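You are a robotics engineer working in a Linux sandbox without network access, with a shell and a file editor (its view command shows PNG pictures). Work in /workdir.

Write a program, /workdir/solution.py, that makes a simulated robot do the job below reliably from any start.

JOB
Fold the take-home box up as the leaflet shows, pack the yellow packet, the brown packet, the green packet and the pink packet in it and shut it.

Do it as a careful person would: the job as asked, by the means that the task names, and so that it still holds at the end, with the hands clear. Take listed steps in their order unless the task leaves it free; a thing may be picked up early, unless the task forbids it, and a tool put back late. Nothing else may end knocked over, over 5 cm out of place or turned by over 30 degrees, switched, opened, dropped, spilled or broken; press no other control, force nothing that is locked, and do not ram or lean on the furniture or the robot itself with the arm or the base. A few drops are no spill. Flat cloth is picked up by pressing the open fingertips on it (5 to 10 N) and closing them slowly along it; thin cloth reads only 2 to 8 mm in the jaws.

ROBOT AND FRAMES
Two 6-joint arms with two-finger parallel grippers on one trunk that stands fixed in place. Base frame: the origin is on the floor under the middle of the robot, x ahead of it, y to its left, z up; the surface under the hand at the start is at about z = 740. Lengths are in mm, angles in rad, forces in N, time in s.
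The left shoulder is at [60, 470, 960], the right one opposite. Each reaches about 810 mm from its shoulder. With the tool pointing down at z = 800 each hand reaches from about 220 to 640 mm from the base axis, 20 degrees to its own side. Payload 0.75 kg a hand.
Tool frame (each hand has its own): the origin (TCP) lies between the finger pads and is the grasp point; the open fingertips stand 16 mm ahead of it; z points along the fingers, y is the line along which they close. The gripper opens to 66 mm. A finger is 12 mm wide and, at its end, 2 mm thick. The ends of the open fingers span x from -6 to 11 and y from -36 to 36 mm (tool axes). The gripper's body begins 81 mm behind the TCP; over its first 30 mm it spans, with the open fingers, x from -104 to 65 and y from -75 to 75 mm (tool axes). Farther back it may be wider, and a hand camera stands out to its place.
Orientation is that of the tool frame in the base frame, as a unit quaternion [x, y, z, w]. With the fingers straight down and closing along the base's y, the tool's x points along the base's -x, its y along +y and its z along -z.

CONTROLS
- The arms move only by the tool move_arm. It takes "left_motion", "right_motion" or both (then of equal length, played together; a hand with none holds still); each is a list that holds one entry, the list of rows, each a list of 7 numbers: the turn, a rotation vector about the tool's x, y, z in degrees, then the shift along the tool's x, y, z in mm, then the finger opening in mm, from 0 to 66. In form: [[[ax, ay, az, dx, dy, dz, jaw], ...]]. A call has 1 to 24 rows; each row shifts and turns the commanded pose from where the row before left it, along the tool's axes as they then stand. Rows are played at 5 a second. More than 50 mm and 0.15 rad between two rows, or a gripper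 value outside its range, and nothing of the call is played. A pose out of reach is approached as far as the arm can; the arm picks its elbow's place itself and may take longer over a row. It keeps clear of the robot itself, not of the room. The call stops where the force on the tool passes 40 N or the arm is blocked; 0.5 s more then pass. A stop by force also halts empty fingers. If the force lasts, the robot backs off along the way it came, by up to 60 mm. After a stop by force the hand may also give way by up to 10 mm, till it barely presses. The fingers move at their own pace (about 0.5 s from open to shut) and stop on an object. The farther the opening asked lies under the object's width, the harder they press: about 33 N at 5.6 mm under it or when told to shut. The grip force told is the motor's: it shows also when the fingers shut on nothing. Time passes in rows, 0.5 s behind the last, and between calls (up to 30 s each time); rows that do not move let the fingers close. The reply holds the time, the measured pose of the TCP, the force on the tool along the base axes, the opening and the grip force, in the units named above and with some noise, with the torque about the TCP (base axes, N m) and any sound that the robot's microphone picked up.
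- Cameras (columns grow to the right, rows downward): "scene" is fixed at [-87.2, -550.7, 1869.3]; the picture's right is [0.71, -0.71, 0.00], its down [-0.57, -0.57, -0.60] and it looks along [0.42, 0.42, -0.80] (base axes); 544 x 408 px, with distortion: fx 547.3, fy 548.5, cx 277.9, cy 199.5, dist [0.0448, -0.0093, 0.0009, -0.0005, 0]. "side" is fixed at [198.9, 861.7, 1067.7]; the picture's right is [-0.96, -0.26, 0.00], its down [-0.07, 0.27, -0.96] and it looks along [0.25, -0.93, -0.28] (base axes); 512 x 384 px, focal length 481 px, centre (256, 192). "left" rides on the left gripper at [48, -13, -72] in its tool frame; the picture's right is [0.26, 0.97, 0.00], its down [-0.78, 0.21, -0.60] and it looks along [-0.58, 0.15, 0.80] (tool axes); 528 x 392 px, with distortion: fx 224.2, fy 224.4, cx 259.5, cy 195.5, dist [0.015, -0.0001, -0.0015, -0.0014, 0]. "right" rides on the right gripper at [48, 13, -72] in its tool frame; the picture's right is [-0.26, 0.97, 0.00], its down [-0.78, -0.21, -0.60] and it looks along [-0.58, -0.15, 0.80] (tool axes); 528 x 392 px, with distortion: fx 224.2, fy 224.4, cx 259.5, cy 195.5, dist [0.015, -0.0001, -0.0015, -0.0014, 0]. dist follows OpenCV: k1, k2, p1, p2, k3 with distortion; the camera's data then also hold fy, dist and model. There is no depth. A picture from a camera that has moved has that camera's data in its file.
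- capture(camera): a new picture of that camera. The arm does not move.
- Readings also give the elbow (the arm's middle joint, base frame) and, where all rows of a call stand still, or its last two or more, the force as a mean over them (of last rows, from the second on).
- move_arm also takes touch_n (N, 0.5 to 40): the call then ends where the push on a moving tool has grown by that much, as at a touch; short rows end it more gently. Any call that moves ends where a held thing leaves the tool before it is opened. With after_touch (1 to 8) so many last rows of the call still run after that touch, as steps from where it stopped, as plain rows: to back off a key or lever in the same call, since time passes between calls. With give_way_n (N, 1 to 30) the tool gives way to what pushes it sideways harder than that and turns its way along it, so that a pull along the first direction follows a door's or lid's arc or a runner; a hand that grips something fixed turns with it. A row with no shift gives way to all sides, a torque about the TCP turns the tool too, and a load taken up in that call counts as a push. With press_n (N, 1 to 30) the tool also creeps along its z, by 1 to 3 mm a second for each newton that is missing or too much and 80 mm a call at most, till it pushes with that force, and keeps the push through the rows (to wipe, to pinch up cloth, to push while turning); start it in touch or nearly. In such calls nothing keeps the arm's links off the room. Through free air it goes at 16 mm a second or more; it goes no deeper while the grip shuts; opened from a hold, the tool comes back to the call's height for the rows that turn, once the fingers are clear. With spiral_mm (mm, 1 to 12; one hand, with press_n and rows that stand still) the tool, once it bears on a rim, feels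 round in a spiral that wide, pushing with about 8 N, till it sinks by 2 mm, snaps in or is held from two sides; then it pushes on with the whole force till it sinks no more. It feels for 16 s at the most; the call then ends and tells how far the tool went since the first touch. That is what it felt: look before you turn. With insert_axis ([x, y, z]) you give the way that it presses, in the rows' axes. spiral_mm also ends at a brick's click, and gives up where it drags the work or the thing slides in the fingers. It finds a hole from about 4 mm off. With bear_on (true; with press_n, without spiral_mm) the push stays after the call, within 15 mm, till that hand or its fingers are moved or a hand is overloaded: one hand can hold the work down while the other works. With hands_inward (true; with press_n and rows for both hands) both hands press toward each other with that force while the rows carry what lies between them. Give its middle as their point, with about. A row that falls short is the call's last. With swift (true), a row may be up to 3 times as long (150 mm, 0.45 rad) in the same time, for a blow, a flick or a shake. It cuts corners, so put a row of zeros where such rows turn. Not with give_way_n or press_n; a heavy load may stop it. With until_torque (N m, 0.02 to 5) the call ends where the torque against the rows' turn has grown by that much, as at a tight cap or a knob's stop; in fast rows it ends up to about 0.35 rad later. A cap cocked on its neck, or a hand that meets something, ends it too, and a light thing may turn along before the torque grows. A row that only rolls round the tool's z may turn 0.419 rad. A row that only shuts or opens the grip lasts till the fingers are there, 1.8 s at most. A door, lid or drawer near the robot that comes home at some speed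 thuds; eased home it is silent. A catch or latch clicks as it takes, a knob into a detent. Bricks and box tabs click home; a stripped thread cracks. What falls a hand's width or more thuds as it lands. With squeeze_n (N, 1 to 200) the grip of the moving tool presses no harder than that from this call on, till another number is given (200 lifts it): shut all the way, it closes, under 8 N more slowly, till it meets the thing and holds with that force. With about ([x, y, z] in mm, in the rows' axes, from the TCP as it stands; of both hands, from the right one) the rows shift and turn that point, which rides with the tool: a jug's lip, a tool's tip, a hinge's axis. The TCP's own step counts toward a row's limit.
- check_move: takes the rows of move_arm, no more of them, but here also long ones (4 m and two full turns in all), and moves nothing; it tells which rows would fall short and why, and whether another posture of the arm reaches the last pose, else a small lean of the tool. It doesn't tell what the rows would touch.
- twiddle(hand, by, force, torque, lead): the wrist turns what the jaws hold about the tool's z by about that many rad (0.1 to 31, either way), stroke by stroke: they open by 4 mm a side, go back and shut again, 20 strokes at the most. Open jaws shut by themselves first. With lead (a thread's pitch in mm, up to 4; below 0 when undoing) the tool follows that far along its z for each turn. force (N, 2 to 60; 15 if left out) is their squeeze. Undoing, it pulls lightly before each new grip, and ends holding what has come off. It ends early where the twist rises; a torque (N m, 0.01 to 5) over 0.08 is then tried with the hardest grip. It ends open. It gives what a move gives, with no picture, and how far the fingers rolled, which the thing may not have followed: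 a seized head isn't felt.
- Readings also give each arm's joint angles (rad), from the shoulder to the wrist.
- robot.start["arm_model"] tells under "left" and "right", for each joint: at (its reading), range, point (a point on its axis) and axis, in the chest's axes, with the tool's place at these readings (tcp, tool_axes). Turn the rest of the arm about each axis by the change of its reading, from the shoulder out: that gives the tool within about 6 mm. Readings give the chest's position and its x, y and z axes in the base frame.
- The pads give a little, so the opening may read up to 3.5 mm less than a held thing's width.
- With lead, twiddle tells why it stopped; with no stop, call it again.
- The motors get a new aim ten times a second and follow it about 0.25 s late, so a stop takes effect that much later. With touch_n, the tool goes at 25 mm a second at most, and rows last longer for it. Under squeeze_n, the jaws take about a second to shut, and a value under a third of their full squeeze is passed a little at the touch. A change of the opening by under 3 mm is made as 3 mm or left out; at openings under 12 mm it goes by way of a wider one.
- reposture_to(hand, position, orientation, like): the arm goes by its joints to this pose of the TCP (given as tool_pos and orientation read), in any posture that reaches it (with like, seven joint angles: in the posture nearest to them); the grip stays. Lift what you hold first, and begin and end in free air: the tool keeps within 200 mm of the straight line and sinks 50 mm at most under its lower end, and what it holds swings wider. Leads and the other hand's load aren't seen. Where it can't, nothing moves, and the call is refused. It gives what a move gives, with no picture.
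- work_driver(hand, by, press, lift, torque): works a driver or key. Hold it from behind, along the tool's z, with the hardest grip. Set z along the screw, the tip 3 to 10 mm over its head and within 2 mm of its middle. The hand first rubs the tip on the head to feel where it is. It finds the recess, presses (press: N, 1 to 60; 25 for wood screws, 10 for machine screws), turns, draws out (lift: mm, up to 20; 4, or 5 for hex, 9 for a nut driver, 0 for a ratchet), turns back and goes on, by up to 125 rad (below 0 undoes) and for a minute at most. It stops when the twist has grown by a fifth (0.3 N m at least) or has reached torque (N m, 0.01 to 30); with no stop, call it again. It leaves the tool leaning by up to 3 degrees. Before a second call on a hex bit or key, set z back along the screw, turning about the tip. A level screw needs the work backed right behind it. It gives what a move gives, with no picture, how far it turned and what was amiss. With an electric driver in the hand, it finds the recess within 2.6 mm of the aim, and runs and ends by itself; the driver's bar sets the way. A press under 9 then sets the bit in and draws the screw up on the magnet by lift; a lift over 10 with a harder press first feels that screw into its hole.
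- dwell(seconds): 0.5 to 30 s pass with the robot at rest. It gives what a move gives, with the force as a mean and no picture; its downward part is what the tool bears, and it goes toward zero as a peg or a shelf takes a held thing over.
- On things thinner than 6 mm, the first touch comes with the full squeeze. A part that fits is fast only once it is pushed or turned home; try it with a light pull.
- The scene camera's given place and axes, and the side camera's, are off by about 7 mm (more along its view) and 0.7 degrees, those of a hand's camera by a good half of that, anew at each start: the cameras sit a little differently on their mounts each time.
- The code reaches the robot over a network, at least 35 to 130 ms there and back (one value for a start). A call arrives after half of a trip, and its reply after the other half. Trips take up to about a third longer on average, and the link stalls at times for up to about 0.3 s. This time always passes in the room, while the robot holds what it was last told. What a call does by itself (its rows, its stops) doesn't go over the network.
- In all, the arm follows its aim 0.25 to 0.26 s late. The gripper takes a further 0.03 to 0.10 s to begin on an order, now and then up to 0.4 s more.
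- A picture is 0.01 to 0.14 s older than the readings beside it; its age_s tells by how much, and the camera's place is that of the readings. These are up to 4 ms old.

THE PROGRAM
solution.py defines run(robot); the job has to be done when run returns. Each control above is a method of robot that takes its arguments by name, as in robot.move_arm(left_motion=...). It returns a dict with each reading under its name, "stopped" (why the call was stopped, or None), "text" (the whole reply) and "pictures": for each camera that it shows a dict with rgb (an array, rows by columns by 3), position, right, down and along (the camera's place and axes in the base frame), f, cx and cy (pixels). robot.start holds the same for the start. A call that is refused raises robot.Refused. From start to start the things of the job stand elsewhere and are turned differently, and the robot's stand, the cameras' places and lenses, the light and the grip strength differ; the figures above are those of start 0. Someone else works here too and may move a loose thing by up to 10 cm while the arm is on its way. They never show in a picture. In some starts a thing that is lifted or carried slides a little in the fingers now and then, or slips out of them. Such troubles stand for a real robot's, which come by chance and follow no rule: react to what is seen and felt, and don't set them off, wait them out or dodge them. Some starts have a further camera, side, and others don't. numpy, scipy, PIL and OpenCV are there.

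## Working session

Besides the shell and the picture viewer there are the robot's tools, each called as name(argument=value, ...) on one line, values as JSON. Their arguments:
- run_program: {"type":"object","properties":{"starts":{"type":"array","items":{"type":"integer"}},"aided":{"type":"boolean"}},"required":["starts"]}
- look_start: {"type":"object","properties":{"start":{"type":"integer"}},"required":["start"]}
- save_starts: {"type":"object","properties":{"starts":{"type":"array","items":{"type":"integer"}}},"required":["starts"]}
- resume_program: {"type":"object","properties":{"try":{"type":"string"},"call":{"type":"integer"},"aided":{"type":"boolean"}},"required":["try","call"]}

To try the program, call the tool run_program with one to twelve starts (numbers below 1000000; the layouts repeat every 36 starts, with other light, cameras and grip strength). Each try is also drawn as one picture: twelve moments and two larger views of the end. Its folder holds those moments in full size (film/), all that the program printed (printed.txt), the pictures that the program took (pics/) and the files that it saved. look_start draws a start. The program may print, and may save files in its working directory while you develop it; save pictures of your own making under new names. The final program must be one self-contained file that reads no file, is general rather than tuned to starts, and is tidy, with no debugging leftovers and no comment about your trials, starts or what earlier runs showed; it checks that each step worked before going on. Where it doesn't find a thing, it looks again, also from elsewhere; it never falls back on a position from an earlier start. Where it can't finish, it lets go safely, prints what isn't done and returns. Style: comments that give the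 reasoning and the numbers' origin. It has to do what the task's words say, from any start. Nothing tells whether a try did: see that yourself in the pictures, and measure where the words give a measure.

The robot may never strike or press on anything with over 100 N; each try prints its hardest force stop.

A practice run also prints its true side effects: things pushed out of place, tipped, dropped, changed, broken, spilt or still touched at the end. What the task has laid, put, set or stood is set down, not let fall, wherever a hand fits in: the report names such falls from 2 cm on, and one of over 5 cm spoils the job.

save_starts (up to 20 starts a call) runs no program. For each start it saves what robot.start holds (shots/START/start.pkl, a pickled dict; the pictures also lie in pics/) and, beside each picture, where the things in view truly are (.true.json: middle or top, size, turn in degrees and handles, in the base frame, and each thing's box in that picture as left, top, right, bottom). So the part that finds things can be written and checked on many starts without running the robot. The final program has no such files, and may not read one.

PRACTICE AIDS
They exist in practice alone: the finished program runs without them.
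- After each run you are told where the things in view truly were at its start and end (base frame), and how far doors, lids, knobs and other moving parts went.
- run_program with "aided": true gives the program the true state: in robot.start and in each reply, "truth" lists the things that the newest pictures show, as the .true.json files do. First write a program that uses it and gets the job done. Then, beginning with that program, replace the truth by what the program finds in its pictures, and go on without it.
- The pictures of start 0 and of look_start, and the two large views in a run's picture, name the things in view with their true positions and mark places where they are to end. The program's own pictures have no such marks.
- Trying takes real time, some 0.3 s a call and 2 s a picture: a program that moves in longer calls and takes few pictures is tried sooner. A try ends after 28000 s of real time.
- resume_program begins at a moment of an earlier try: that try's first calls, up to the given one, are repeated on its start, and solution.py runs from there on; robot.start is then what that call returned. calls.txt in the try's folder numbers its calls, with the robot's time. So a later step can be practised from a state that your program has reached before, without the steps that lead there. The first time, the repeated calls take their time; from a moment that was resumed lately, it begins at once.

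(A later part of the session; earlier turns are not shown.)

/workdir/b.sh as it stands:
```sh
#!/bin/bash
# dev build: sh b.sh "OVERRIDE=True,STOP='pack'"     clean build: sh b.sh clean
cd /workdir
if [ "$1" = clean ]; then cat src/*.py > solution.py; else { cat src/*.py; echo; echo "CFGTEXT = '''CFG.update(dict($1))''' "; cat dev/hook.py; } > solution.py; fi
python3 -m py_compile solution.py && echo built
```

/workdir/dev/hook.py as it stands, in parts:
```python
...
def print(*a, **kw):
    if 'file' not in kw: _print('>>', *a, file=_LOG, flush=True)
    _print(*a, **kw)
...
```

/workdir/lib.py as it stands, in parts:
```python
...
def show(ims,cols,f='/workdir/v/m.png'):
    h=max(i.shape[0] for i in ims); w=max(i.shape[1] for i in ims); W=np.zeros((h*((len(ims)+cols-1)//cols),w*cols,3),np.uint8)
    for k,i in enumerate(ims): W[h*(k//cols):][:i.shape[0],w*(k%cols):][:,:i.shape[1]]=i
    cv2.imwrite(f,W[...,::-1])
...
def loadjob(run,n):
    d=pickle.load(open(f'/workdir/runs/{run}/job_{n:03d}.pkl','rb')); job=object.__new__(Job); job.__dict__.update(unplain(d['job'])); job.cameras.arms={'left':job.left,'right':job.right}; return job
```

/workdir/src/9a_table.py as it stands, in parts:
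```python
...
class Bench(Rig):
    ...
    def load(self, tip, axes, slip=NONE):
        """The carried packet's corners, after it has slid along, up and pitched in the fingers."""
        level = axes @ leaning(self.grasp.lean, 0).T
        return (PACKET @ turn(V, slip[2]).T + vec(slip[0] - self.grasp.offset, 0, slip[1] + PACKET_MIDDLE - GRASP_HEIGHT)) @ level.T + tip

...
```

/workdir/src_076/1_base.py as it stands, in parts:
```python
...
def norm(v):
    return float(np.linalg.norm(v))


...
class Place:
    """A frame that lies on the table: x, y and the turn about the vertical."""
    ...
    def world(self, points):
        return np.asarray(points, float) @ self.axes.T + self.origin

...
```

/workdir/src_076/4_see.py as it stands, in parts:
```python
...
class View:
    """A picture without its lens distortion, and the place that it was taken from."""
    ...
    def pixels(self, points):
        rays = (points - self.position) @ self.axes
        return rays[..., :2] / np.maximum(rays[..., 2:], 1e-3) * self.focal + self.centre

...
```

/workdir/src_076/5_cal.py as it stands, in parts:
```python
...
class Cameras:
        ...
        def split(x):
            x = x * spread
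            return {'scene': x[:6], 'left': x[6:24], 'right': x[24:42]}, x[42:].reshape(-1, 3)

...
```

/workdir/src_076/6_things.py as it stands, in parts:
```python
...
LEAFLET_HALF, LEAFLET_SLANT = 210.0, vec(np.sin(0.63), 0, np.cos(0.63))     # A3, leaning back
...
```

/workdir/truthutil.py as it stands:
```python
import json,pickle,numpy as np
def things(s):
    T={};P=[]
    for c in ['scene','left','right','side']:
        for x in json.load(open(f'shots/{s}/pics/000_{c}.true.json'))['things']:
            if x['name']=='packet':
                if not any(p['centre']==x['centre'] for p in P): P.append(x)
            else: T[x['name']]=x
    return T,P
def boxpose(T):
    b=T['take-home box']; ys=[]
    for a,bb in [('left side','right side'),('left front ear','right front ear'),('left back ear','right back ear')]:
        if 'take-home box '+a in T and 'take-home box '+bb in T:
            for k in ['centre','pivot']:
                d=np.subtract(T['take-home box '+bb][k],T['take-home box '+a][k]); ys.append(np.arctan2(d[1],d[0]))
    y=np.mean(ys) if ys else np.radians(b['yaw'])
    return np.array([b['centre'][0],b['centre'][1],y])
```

```bash
cd /workdir && python3 lg.py 083_start138 596 632 | grep -v PACKET | cut -c1-210; echo; python3 lg.py 083_start138 83 92 | grep -v PACKET | cut -c1-210; echo; python3 lg.py 083_start133 361 370 | grep -v PACKET | cut -c1-210
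```

```text
596 t1005 get_behind_lid:2098    
597 t1007 get_behind_lid:2099 L[-2 234 103]d[-2 1 -2]F[-2 3 1]w0   
598 t1011 shut_lid:2187 L[0 18 96]d[0 -1 0]F[1 0 4]w0  bw=91 l=54 
599 t1012 shut_lid:2191 R[93 -42 36]d[1 -2 1]F[1 0 -3]w14   
600 t1013 shut_lid:2192 R[91 -145 88]d[-1 0 -2]F[4 2 -2]w14  nbe=90 fbe=90 
601 t1014 shut_lid:2193 L[-1 19 79]d[-1 -1 0]F[1 -1 3]w0  l=64 
602 t1018 shut_lid:2195 R[-7 -100 153]d[1 -1 -1]F[3 2 -1]w30   
603 t1020 shut_lid:2196 R[-4 -73 122]d[-1 -1 2]F[-3 -4 0]w30   
604 t1021 shut_lid:2197 L[-1 20 76]d[-1 1 -3]F[0 -1 2]w0 R[2 -72 97]d[2 1 2]F[1 1 2]w30  l=68 
605 t1023 shut_lid:2199 L[1 111 79]d[1 1 -1]F[-4 4 1]w40 T[397 -79 -2] l=70 
606 t1025 shut_lid:2200 L[1 99 10]d[1 0 -2]F[-4 4 2]w40   
607 t1027 shut_lid:2201 L[-1 96 1]d[-1 1 1]F[5 -6 21]w40   
608 t1029 shut_lid:2203 L[-2 97 1]d[-2 2 1]F[6 3 23]w40 R[1 -58 80]d[1 3 1]F[-4 -11 8]w31 T[398 -76 -1] bw=86 l=82 fl=77 
609 t1030 shut_lid:2207 R[2 -58 81]d[2 4 7]F[-8 -18 17]w31   
610 t1031 shut_lid:2207 R[4 -58 81]d[4 4 12]F[-11 -25 25]w31 T[399 -76 -1]  
     !! 611 stopped in row 2 (right hand): the force on the tool passed its limit at 45 N (the readings are from after the stop); 
611 t1032 shut_lid:2207 L[-1 97 2]d[-1 2 2]F[-3 6 7]w40 R[4 -59 80]d[4 3 17]F[-1 -4 0]w30 T[400 -76 0] fl=75 
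>> Trouble when trying to shut the lid: stopped in row 2 (right hand): the force on the tool passed its limit at 45 N (the readings are from after the stop); the commanded pose is now the measured one
612 t1033 withdraw:2317 L[-2 98 2]d[-2 3 2]F[2 2 8]w41  fl=69 
613 t1034 withdraw:2321 R[5 -58 82]d[1 1 1]F[-3 -4 1]w41  fl=60 
614 t1036 withdraw:2323 R[-2 -86 121]d[3 3 1]F[4 3 -3]w41 T[399 -80 -1] bw=81 l=63 fl=51 
615 t1037 withdraw:2321 L[0 93 13]d[0 -2 13]F[1 0 -3]w50 T[400 -84 -2] fl=54 
616 t1038 withdraw:2323 L[-3 106 62]d[-3 -1 13]F[4 -5 -2]w50 T[400 -85 -2]  
617 t1040 withdraw:2324 L[-3 108 121]d[-3 1 11]F[0 1 -4]w50   
618 t1044 stand_by:1383   bw=49 l=46 fl=50 
  LOOK 621 q=0.56 [400.5 -79.8 -1.6] err[0.5 5.2 0.6] bw=71(49)* l=100(46)*
STEP call 621 t1044 see whether the lid is shut 
622 t1064 hover:1390    
623 t1066 hover:1390 R[2 -35 197]d[2 2 -1]F[-4 -3 -1]w65   
  LOOK 626 q=0.39 [399.8 -80.0 -1.4] err[-0.2 5.0 0.9] bw=88(49)* l=92(46)*
627 t1078 stand_by:1383    
  LOOK 630 q=0.59 [400.4 -80.5 -1.5] err[0.4 4.5 0.8] bw=49 l=48 fl=37(50)*
STEP call 630 t1078 shut the lid 
631 t1090 shut_lid:2175 R[87 -38 95]d[-4 2 0]F[-5 -2 1]w25  fbe=87 
632 t1092 shut_lid:2176 R[93 -39 35]d[2 1 0]F[-5 -3 2]w25   

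83 t143 hold:1125 L[-1 227 18]d[-1 1 0]F[-2 1 2]w0   
84 t144 hold:1126 L[-1 225 5]d[-1 -1 0]F[-1 2 18]w0   
85 t147 hold:1124 R[4 -104 97]d[1 1 1]F[-5 -2 0]w0   
86 t149 hold:1125 R[7 -103 24]d[4 2 6]F[0 -1 1]w0   
87 t150 hold:1126 R[2 -107 5]d[-1 -2 -1]F[11 6 16]w0   
     !! 88 stopped in row 6 (left hand): the force on the tool passed its limit at 40 N (the readings are from after the stop); th
88 t152 drag:1666 L[-51 280 5]d[-52 49 0]F[3 -2 1]w0 R[53 -34 10]d[53 72 4]F[-4 -3 1]w0 T[439 63 15]  
>> Trouble when trying to slide the blank into reach: stopped in row 6 (left hand): the force on the tool passed its limit at 40 N (the readings are from after the stop); the commanded pose is now the measured 
89 t153 withdraw:2321 L[-51 281 5]d[0 1 -1]F[0 -1 6]w0   
90 t155 withdraw:2323 L[-60 305 46]d[-2 3 -3]F[3 -1 -3]w0 T[438 64 15]  
91 t156 withdraw:2324 L[-61 305 105]d[-3 2 -5]F[0 0 -2]w0   
92 t157 withdraw:2321 R[53 -35 8]d[0 -1 -1]F[4 3 -2]w0   

361 t602 press:1133    
362 t605 prise:1717 L[95 218 75]d[-1 0 -1]F[-6 3 1]w65   
363 t606 prise:1718 L[96 216 17]d[-1 -2 1]F[-6 3 2]w65 T[398 -77 -1]  
364 t608 prise:1719 L[96 218 7]d[-1 0 1]F[-4 3 12]w64   
365 t609 prise:1729 L[93 218 6]d[4 0 -1]F[13 0 8]w66 R[1 204 5]d[0 -1 -1]F[0 4 24]w0   
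366 t610 prise:1730 L[88 218 7]d[0 0 0]F[24 -1 7]w66 R[1 205 5]d[1 -1 -1]F[-13 2 27]w0   
     !! 367 stopped in row 16 (right hand): the force on the tool passed its limit at 40 N (the readings are from after the stop);
367 t614 prise:1735 L[58 210 26]d[-24 -7 -3]F[-4 2 0]w65 R[5 203 6]d[4 -2 0]F[4 3 -1]w0 T[401 -79 -0] fwg=16 
>> Trouble when trying to fold the far wing up: stopped in row 16 (right hand): the force on the tool passed its limit at 40 N (the readings are from after the stop); the commanded pose is now the measured one
     GAP 368 (7.5, 'f+', 'cam', 0)
368 t615 withdraw:2317 R[4 203 6]d[4 -3 0]F[3 2 10]w0 T[400 -79 -1]  
     GAP 369 (9.2, 'f+', 'cam', 0)
369 t617 withdraw:2321  T[400 -79 -0]  
370 t618 withdraw:2323 L[73 234 72]d[6 0 3]F[5 -3 -2]w65   
```

```bash
cd /workdir && python3 lg.py 083_start136 498 548 | grep -v 'PACKET.*\(yellow\|brown\|green\)' | cut -c1-190
```

```text
  LOOK 500 q=0.61 [406.4 -75.8 0.1] err[2.4 4.2 0.4] 
  PACKET 500 pink [633 -210 5] 0.30 err[-9 22 -24] z12 tilt0
  PACKET 500 pink [197 144 23] -0.01 err[-189 227 -67] z15 tilt0
STEP call 500 t835 pack the pink packet 
501 t838 travel:1496 R[221 -167 126]d[2 -1 1]F[-7 -2 -1]w64 T[404 -80 -1]  
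  PACKET 502 pink [645 -226 30] 0.97 err[3 6 1] z12 tilt0
  PACKET 502 pink [645 -226 30] 0.97 err[3 6 1] z12 tilt0
503 t840 travel:1496 R[238 -151 59]d[0 0 0]F[-7 -3 1]w64   
  PACKET 504 pink [645 -226 29] 0.96 err[3 6 0] z12 tilt0
  PACKET 504 pink [645 -226 29] 0.96 err[3 6 0] z12 tilt0
505 t842 travel:1496 R[237 -150 39]d[-1 1 0]F[1 0 1]w60   
506 t844 pick:1546 R[237 -153 9]d[-1 -2 0]F[-6 -2 2]w60   
507 t847 pick:1548 R[238 -151 8]d[-1 0 -1]F[-6 -3 2]w32   
508 t849 bring:1556 R[238 -152 74]d[0 -1 0]F[1 0 -3]w32   P[5 2 4]/0/-12
     !! 509 stopped in row 8 (right hand): the held thing left the tool; the commanded pose is now the measured one ['stopped in r
509 t852 travel:1496 R[32 -44 73]d[89 -49 -1]F[-2 0 0]w0 T[404 -80 -0]  P[-38 -23 -58]/0/13
>> Trouble when trying to pack the pink packet: stopped in row 8 (right hand): the held thing left the tool; the commanded pose is now the measured one
510 t853 withdraw:2321    
511 t854 withdraw:2321    
512 t856 withdraw:2323 R[30 -61 121]d[2 -1 0]F[4 3 -1]w0   
513 t858 stand_by:1383    
  LOOK 516 q=0.62 [406.4 -75.9 0.4] err[2.4 4.1 0.7] 
  PACKET 516 pink [513 -170 73] 0.94 err[3 5 1] z15 tilt45
STEP call 516 t858 look into the tray 
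517 t860 hover:1390  T[404 -80 -1]  
518 t863 hover:1390 R[1 -38 199]d[1 -1 1]F[-3 -4 -1]w66 T[404 -80 -0]  
  LOOK 521 q=0.61 [406.4 -75.6 0.1] err[2.4 4.4 0.5] 
  PACKET 521 pink [512 -169 72] 0.33 err[2 6 -0] z15 tilt45
  PACKET 521 pink [199 146 23] -0.00 err[-187 229 -67] z15 tilt0
STEP call 521 t863 pack the pink packet 
522 t866 travel:1496 R[109 -118 126]d[0 0 2]F[-6 -2 -1]w66 T[404 -80 -1]  
  PACKET 523 pink [512 -171 72] 0.92 err[2 4 -0] z15 tilt45
  PACKET 523 pink [512 -171 72] 0.92 err[2 4 -0] z15 tilt45
524 t868 travel:1496 R[105 -93 60]d[0 3 1]F[-2 -2 2]w66 T[404 -80 -0]  
  PACKET 525 pink [513 -170 72] 0.92 err[3 5 -0] z15 tilt45
  PACKET 525 pink [513 -170 72] 0.92 err[3 5 -0] z15 tilt45
526 t870 travel:1496 R[107 -94 40]d[1 1 1]F[-3 -2 1]w62   
527 t871 pick:1546 R[110 -95 11]d[4 1 2]F[-3 -2 2]w62   
528 t875 pick:1548 R[109 -93 11]d[3 2 2]F[-3 -1 1]w32   
529 t876 bring:1556 R[108 -93 77]d[2 2 3]F[0 0 -2]w32 T[404 -80 0]  P[8 -3 4]/45/-11
530 t879 travel:1496 R[-53 5 75]d[4 0 1]F[3 4 -2]w32 T[404 -80 -0]  P[8 -1 5]/45/-11
  LOOK 533 q=0.55 [405.6 -75.7 0.1] err[1.6 4.3 0.4] 
535 t881 set_down:1569 R[-55 -1 44]d[2 0 1]F[0 2 2]w32   P[7 -1 5]/44/-11
536 t883 set_down:1570 R[-57 0 14]d[0 1 1]F[-1 0 2]w32   P[7 -0 5]/44/-11
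  SLIP 536 Grasp(lean=20, skew=24, tilt=0, offset=0, opening=54)
537 t884 let_go:1585 R[-56 -1 14]d[1 0 1]F[1 -1 3]w39 T[401 -80 -1]  P[6 -4 4]/45/-10
538 t886 let_go:1587 R[-57 -2 80]d[0 -1 0]F[1 0 -3]w39 T[400 -81 -1]  
STEP call 538 t886 look into the tray 
539 t888 hover:1390 R[-1 -36 198]d[-1 1 1]F[1 0 -3]w65   
  LOOK 542 q=0.59 [402.3 -76.6 -0.3] err[2.3 4.4 0.6] 
  PACKET 542 pink [343 -84 78] 0.89 err[-2 0 -1] z18 tilt45
  PACKET 542 pink [343 -82 78] 0.89 err[-2 2 -1] z18 tilt45
STEP call 542 t888 shut the lid 
543 t891 shut_lid:2175 R[93 -38 96]d[2 2 1]F[-4 -3 1]w23   
544 t893 shut_lid:2176 R[91 -40 36]d[0 0 1]F[-4 -3 1]w23   
545 t894 shut_lid:2177 R[92 -40 36]d[0 0 1]F[-4 -2 1]w2 T[401 -81 -1]  
546 t895 shut_lid:2180 R[92 -40 35]d[0 0 0]F[4 1 15]w2   
547 t897 get_behind_lid:2098    
548 t899 get_behind_lid:2099    
```

```bash
cd /workdir; ls v pics | head -40
```

```text
--
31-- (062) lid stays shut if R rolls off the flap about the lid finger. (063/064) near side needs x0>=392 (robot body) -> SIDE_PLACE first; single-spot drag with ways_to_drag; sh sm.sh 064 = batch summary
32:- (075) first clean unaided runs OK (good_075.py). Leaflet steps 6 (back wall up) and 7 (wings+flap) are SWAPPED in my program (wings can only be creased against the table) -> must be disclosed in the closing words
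pics:

v:
cal.pkl
fits.pkl
layouts.pkl
left.png
m.png
m0.png
m1.png
m2.png
rect.pkl
right.png
scene.png
side.png
views.pkl
```

```bash
cd /workdir && python3 - <<'EOF'
from lib import *
# rectify the leaflet from the closest hand-camera pictures of a run
best=[]
for run in ['083_start139','083_start135','083_start140','083_start132']:
    job=loadjob(run,14)
    pl=Place(*job.leaflet)
    for f in sorted(glob.glob(f'runs/{run}/pics/*.png'))[:400]:
        if not f.endswith(('left.png','right.png','side.png')): continue
        p=json.load(open(f[:-4]+'.json'))
        c=pl.world(LEAFLET_SLANT*150)
        d=c-np.array(p['position']); z=d@np.array(p['along'])
        if z<50: continue
        u=d@np.array(p['right'])/z; v=d@np.array(p['down'])/z
        if abs(u)<0.5 and abs(v)<0.5: best.append((norm(d)/p['f'],run,f))
best.sort(); print(best[:4])
ims=[]
for _,run,f in best[:2]:
    job=loadjob(run,14); pl=Place(*job.leaflet)
    p=json.load(open(f[:-4]+'.json')); p['rgb']=np.array(Image.open(f).convert('RGB')); v=View(f.split('_')[-1][:-4],p)
    s,t=np.meshgrid(np.linspace(230,-230,1150),np.linspace(320,-10,825))
    P=pl.world((t[...,None]*LEAFLET_SLANT+s[...,None]*V).reshape(-1,3)); px=v.pixels(P).reshape(825,1150,2).astype(np.float32)
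    ims.append(cv2.remap(p['rgb'],px[...,0],px[...,1],cv2.INTER_CUBIC))
show(ims[:1],1)
EOF
```

```text
[(1.9553531219404239, '083_start140', 'runs/083_start140/pics/000_left.png'), (2.0050494582588545, '083_start140', 'runs/083_start140/pics/000_side.png'), (2.22613551069817, '083_start140', 'runs/083_start140/pics/003_left.png'), (2.2594455684851966, '083_start135', 'runs/083_start135/pics/015_right.png')]
```

View /workdir/v/m.png

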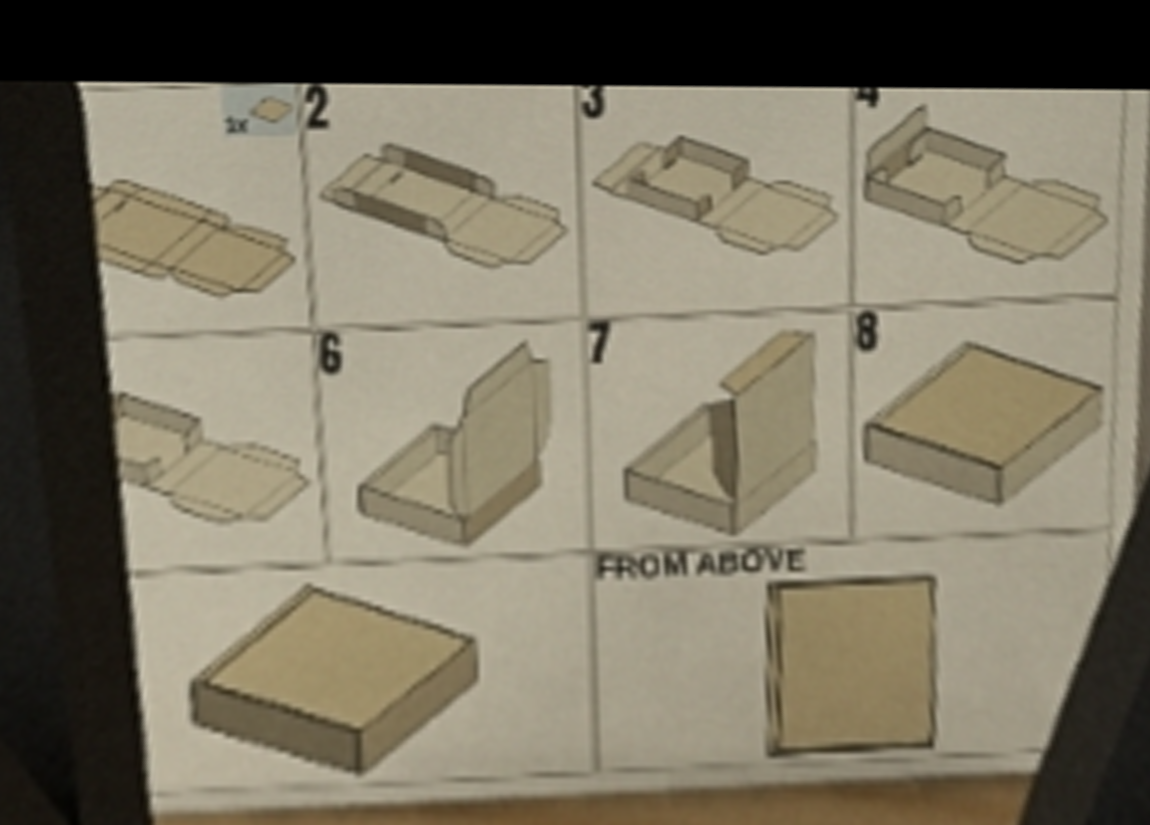

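```bash
cd /workdir
rm -rf src_076; cp -r src src_083 && sh b.sh clean && cp solution.py good_084.py && cat src/2_box.py && sed -n '/def shift/,$p' src/9b_fold.py
```

```text
built
# ------------------------------------------------------------------------------------- the box
# The blank's measures are taken from pictures of it. The card is 3 mm thick and creases about
# its middle plane. "Near" and "far" are as seen from the robot.

CARD = 3.0
MID = CARD / 2
Panel = namedtuple('Panel', 'parent crease out length outline cuts')


def blank_panels():
    """Each panel: its parent, a point on its crease, the way it lies from there when flat, how
    far it reaches, its (convex) outline in the flat blank and the lines along which it is cut."""
    panels = {}

    def add(name, parent, crease, out, outline, cut, more=()):
        outline = np.array(outline, float)
        cuts = [(outline[i], outline[(i + 1) % len(outline)]) for i in cut]
        cuts += [(vec(*a), vec(*b)) for a, b in more]
        length = ((outline - crease) @ out[:2]).max()
        panels[name] = Panel(parent, vec(*crease, MID), out, length, outline, cuts)

    def strip(v0, half0, v1, half1):
        return [(-half0, v0), (half0, v0), (half1, v1), (-half1, v1)]

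    add('base', None, (0, 0), V, strip(-86.5, 91.5, 86.5, 91.5), ())
    for s, hand in ((-1, 'near'), (1, 'far')):
        def flip(*points):
            return [(s * u, v) for u, v in points]
        side = hand + ' side'
        add(side, 'base', (s * 91.5, 0), s * U,
            flip((91.5, -83.2), (135, -83.2), (135, 83.2), (91.5, 83.2)), [1])
        add(hand + ' front ear', side, (s * 113.5, -83.2), -V,
            flip((94.3, -83.2), (94.3, -138.7), (123.3, -138.7), (133, -119.3), (133, -83.2)),
            [1, 2, 3])
        add(hand + ' back ear', side, (s * 113.5, 83.2), V,
            flip((94.3, 83.2), (94.3, 133.4), (123.3, 133.4), (133, 114), (133, 83.2)), [1, 2, 3])
    add('front wall', 'base', (0, -86.5), -V, strip(-86.5, 91.5, -129.6, 91.5), [1, 3])
    add('wall top', 'front wall', (0, -129.6), -V, strip(-129.6, 88.8, -136.3, 88.3), ())
    add('inner wall', 'wall top', (0, -136.3), -V, strip(-136.3, 88.3, -176.2, 85.6), [1, 3],
        [((a, v), (b, v)) for a, b, v in ((-85.6, -67.5, -176.2), (-65, -34, -179.1),
                                          (-31.5, 31.5, -176.2), (34, 65, -179.1),
                                          (67.5, 85.6, -176.2))])
    add('back wall', 'base', (0, 86.5), V, strip(86.5, 91.5, 129.8, 91.5), [1, 3])
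    add('lid', 'back wall', (0, 129.8), V, strip(129.8, 86.8, 293, 86.8), ())
    for s, hand in ((-1, 'near'), (1, 'far')):
        curve = ((86.8, 135.7), (93, 136.8), (101, 143), (111, 154.5), (121, 174), (121, 272),
                 (86.8, 285))
        add(hand + ' wing', 'lid', (s * 86.8, 220), s * U, [(s * u, v) for u, v in curve],
            [1, 2, 3, 4, 5])
    add('flap', 'lid', (0, 293), V, strip(293, 81.7, 328, 69.3), [1, 2, 3])
    return panels


PANELS = blank_panels()
NAMES = list(PANELS)
STATE = 3 + len(NAMES) - 1          # unknowns: the place, and an angle for all but the base
PARENT = np.array([NAMES.index(panel.parent or 'base') for panel in PANELS.values()])
CREASE = np.array([panel.crease for panel in PANELS.values()])
HINGE = np.array([np.cross(panel.out, UP) for panel in PANELS.values()])
# CARRIES[a, b]: panel b turns with the crease of panel a. No chain is longer than three creases.
CARRIES = np.array([[a in (b, PARENT[b], PARENT[PARENT[b]], 0) for b in range(len(NAMES))]
                    for a in range(len(NAMES))])
SLOTS = [((s * 31.5, v), (s * 68, v), way) for s in (-1, 1) for v, way in ((-82.1, 1), (-77.6, -1))]
MARK_SPACING = 5.0


# The angles at which the locked front holds these creases; its top doesn't fold quite square.
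LOCKED = {'near side': 90, 'far side': 90, 'near front ear': 89.5, 'far front ear': 89.5,
          'front wall': 89.5, 'wall top': 84, 'inner wall': 95}


class Box(Place):
    """Where the box lies, and the angle of each crease (0 is flat, 90 is as in the shut box)."""

    def __init__(self, x, y, yaw):
        super().__init__(x, y, yaw)
        self.angles = np.zeros(len(NAMES))
        self.locked = False         # whether the front's tabs are in their slots

    def __getitem__(self, name):
        return self.angles[NAMES.index(name)]

    def __setitem__(self, name, angle):
        self.angles[NAMES.index(name)] = angle

    def lock(self):
        self.locked = True
        for name, angle in LOCKED.items():
            self[name] = angle

    def frames(self):
        """For each panel the rotation and shift that take it from the flat blank to the room."""
        turns = Rotation.from_rotvec(HINGE * np.radians(self.angles)[:, None]).as_matrix()
        shifts = CREASE - np.einsum('pij,pj->pi', turns, CREASE)
        turns[0], shifts[0] = self.axes, self.origin
        for k, parent in list(enumerate(PARENT))[1:]:
            turns[k], shifts[k] = turns[parent] @ turns[k], turns[parent] @ shifts[k] + shifts[parent]
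        return turns, shifts

    def outlines(self):
        return [np.c_[panel.outline, np.full(len(panel.outline), MID)] @ axes.T + shift
                for panel, axes, shift in zip(PANELS.values(), *self.frames())]


def fences():
    """Each panel's outline as eight half planes: a point is within if point @ out < at."""
    outs, ats = np.zeros((len(NAMES), 2, 8)), np.ones((len(NAMES), 1, 8))
    for k, panel in enumerate(PANELS.values()):
        for i, (a, b) in enumerate(zip(panel.outline, np.roll(panel.outline, -1, axis=0))):
            outs[k, :, i] = outward(a, b, panel)
            ats[k, 0, i] = a @ outs[k, :, i]
    return outs, ats


def outward(a, b, panel):
    out = unit([b[1] - a[1], a[0] - b[0]])
    return out * np.sign(out @ (a - panel.outline.mean(0)))


def edge_marks():
    """Points along the cut edges and creases: place, outward way, panel, and whether it is cut."""
    marks = []

    def add(a, b, out, panel, cut):
        length = norm(b - a)
        count = max(1, round((length - 4) / MARK_SPACING))
        for k in range(count):
            point = a + (b - a) * (2 + (k + 0.5) / count * (length - 4)) / length
            marks.append((vec(*point, MID), vec(*out, 0), NAMES.index(panel), cut))

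    for name, panel in PANELS.items():
        for a, b in panel.cuts:
            add(a, b, outward(a, b, panel), name, True)
        if panel.parent:
            root = [p for p in panel.outline if abs((p - panel.crease[:2]) @ panel.out[:2]) < 0.1]
            add(root[0], root[-1], -panel.out[:2], name, False)
    for a, b, way in SLOTS:
        add(vec(*a), vec(*b), (0, way), 'base', True)
    return [np.array(column) for column in zip(*marks)]


MARK_AT, MARK_OUT, MARK_PANEL, MARK_CUT = edge_marks()
FENCE_OUT, FENCE_AT = fences()
    def shift(self, goal):
        """Slide the tray by its front wall."""
        arm, grip = self.right, vec(0, -83, 30)
        self.rise(arm, 70)
        self.fly({arm: Aim(grip + UP * 40, across(0, 12), 30)})
        self.go(arm, grip, step=20, learn=True)
        self.grip(arm, 0)
        self.stand_by(self.left)
        self.box.pose = goal.copy()
        self.go(arm, Aim(grip, across(0, 12)), step=15, still=2)
        self.grip(arm, 26)
        self.watch(arm, 30, -20, 240)
```

run_program(starts=[1008,1197])

```text
start 1008: the program ran to its end; ended at 907 s after 533 calls; force stops 0; side effects: none; picture: runs/084_start1008/film.png
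truly, at the start (base frame, mm): take-home box middle [434.0, 80.0, 741.0], turned -3.0 degrees; packet middle [293.0, -255.0, 752.0], turned -106.0 degrees; take-home box inside top [434.0, 82.0, 743.0], turned -3.0 degrees; packet middle [472.0, -328.0, 752.0], turned 8.0 degrees; packet middle [619.0, -212.0, 752.0], turned -97.0 degrees; packet middle [507.0, -196.0, 752.0], turned -46.0 degrees; take-home box left side middle [321.0, 86.0, 741.0], turned to 0.0 degrees (shut 90.0, open 0.0); take-home box left front ear middle [316.0, -25.0, 741.0], turned to -0.0 degrees (shut 90.0, open 0.0); take-home box front wall middle [429.0, -28.0, 741.0], turned to -0.0 degrees (shut 90.0, open 0.0); take-home box wall top middle [428.0, -53.0, 741.0], turned to -0.0 degrees (shut 90.0, open 0.0); take-home box left back ear middle [327.0, 193.0, 741.0], turned to 0.0 degrees (shut 90.0, open 0.0); take-home box inner wall middle [427.0, -77.0, 741.0], turned to 0.0 degrees (shut 90.0, open 0.0); take-home box back wall middle [439.0, 188.0, 741.0], turned to -0.0 degrees (shut 90.0, open 0.0); take-home box right side middle [547.0, 75.0, 741.0], turned to 0.0 degrees (shut 90.0, open 0.0); take-home box right front ear middle [542.0, -35.0, 741.0], turned to -0.0 degrees (shut 90.0, open 0.0); take-home box right back ear middle [552.0, 182.0, 741.0], turned to 0.0 degrees (shut 90.0, open 0.0)
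truly, at the end (base frame, mm): take-home box middle [390.0, -74.0, 741.0], turned 2.0 degrees; packet middle [446.0, -73.0, 755.0], turned -89.0 degrees; take-home box inside top [390.0, -72.0, 743.0], turned 2.0 degrees; packet middle [412.0, -71.0, 755.0], turned 93.0 degrees; packet middle [372.0, -73.0, 755.0], turned -88.0 degrees; packet middle [332.0, -67.0, 755.0], turned -88.0 degrees; take-home box wall top middle [393.0, -158.0, 785.0], turned to 87.8 degrees (shut 90.0, open 0.0); take-home box front wall middle [393.0, -161.0, 763.0], turned to 89.3 degrees (shut 90.0, open 0.0); take-home box inner wall middle [393.0, -154.0, 764.0], turned to 91.2 degrees (shut 90.0, open 0.0); take-home box right front ear middle [457.0, -156.0, 763.0], turned to 89.6 degrees (shut 90.0, open 0.0); take-home box lid flap middle [392.0, -149.0, 761.0], turned to 84.4 degrees (shut 90.0, open 0.0); take-home box left front ear middle [328.0, -159.0, 763.0], turned to 89.5 degrees (shut 90.0, open 0.0); take-home box lid middle [390.0, -67.0, 781.0], turned to 95.1 degrees (shut 90.0, open 0.0); take-home box right side middle [481.0, -71.0, 763.0], turned to 90.8 degrees (shut 90.0, open 0.0); take-home box right lid wing middle [477.0, -67.0, 765.0], turned to 91.1 degrees (shut 90.0, open 0.0); take-home box left side middle [299.0, -77.0, 763.0], turned to 89.6 degrees (shut 90.0, open 0.0)
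truly, parts that move: take-home box left side turns from 90 (shut) to 0 (open) degrees: 0 at the start, 0 to 158.9 on the way, 89.6 at the end; take-home box left front ear turns from 90 (shut) to 0 (open) degrees: -0 at the start, -72.4 to 150.4 on the way, 89.5 at the end; take-home box front wall turns from 90 (shut) to 0 (open) degrees: -0 at the start, -0.1 to 90.6 on the way, 89.3 at the end; take-home box wall top turns from 90 (shut) to 0 (open) degrees: -0 at the start, -0 to 98.5 on the way, 87.8 at the end; take-home box left back ear turns from 90 (shut) to 0 (open) degrees: 0 at the start, -72.4 to 151.2 on the way, 89.3 at the end; take-home box inner wall turns from 90 (shut) to 0 (open) degrees: 0 at the start, 0 to 109.7 on the way, 91.2 at the end; take-home box back wall turns from 90 (shut) to 0 (open) degrees: -0 at the start, -1 to 90.6 on the way, 87.2 at the end; take-home box right side turns from 90 (shut) to 0 (open) degrees: 0 at the start, 0 to 160.7 on the way, 90.8 at the end
The box is folded, packed and shut.

start 1197: the program ran to its end; ended at 930 s after 563 calls; force stops 0; side effects: none; picture: runs/084_start1197/film.png
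truly, at the start (base frame, mm): take-home box middle [374.0, 64.0, 741.0], turned 9.0 degrees; packet middle [311.0, -146.0, 754.0], turned -93.0 degrees; take-home box inside top [374.0, 65.0, 743.0], turned 9.0 degrees; packet middle [568.0, -7.0, 752.0], turned -79.0 degrees; packet middle [409.0, -226.0, 752.0], turned -79.0 degrees; packet middle [551.0, -269.0, 752.0], turned -17.0 degrees; take-home box left side middle [263.0, 45.0, 741.0], turned to 0.0 degrees (shut 90.0, open 0.0); take-home box front wall middle [392.0, -43.0, 741.0], turned to -0.0 degrees (shut 90.0, open 0.0); take-home box wall top middle [396.0, -68.0, 741.0], turned to 0.0 degrees (shut 90.0, open 0.0); take-home box left front ear middle [281.0, -64.0, 741.0], turned to -0.0 degrees (shut 90.0, open 0.0); take-home box back wall middle [357.0, 171.0, 741.0], turned to 0.0 degrees (shut 90.0, open 0.0); take-home box right side middle [486.0, 82.0, 741.0], turned to -0.0 degrees (shut 90.0, open 0.0); take-home box inner wall middle [400.0, -92.0, 741.0], turned to 0.0 degrees (shut 90.0, open 0.0); take-home box left back ear middle [246.0, 151.0, 741.0], turned to 0.0 degrees (shut 90.0, open 0.0); take-home box right front ear middle [504.0, -27.0, 741.0], turned to -0.0 degrees (shut 90.0, open 0.0); take-home box right back ear middle [468.0, 188.0, 741.0], turned to 0.0 degrees (shut 90.0, open 0.0)
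truly, at the end (base frame, mm): take-home box middle [388.0, -79.0, 741.0], turned 0.0 degrees; packet middle [449.0, -76.0, 755.0], turned -88.0 degrees; take-home box inside top [388.0, -78.0, 743.0], turned 0.0 degrees; packet middle [409.0, -74.0, 755.0], turned -90.0 degrees; packet middle [371.0, -75.0, 755.0], turned -91.0 degrees; packet middle [332.0, -77.0, 755.0], turned -90.0 degrees; take-home box wall top middle [388.0, -163.0, 785.0], turned to 80.9 degrees (shut 90.0, open 0.0); take-home box front wall middle [388.0, -166.0, 763.0], turned to 89.4 degrees (shut 90.0, open 0.0); take-home box inner wall middle [388.0, -159.0, 764.0], turned to 98.1 degrees (shut 90.0, open 0.0); take-home box right front ear middle [452.0, -163.0, 763.0], turned to 89.6 degrees (shut 90.0, open 0.0); take-home box lid flap middle [388.0, -155.0, 761.0], turned to 84.5 degrees (shut 90.0, open 0.0); take-home box left front ear middle [324.0, -163.0, 763.0], turned to 89.5 degrees (shut 90.0, open 0.0); take-home box lid middle [388.0, -72.0, 781.0], turned to 95.1 degrees (shut 90.0, open 0.0); take-home box right side middle [480.0, -79.0, 763.0], turned to 90.0 degrees (shut 90.0, open 0.0); take-home box right lid wing middle [475.0, -75.0, 765.0], turned to 90.4 degrees (shut 90.0, open 0.0); take-home box left side middle [297.0, -79.0, 763.0], turned to 89.6 degrees (shut 90.0, open 0.0)
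truly, parts that move: take-home box left side turns from 90 (shut) to 0 (open) degrees: 0 at the start, 0 to 158.5 on the way, 89.6 at the end; take-home box front wall turns from 90 (shut) to 0 (open) degrees: -0 at the start, -0 to 90.8 on the way, 89.4 at the end; take-home box wall top turns from 90 (shut) to 0 (open) degrees: 0 at the start, 0 to 98.4 on the way, 80.9 at the end; take-home box left front ear turns from 90 (shut) to 0 (open) degrees: -0 at the start, -71.2 to 149.5 on the way, 89.5 at the end; take-home box back wall turns from 90 (shut) to 0 (open) degrees: 0 at the start, -1.2 to 90.6 on the way, 87.2 at the end; take-home box right side turns from 90 (shut) to 0 (open) degrees: -0 at the start, -0 to 160.4 on the way, 90 at the end; take-home box inner wall turns from 90 (shut) to 0 (open) degrees: 0 at the start, 0 to 109.8 on the way, 98.1 at the end; take-home box left back ear turns from 90 (shut) to 0 (open) degrees: 0 at the start, -71.2 to 149.6 on the way, 89.3 at the end
The box is folded, packed and shut.
```

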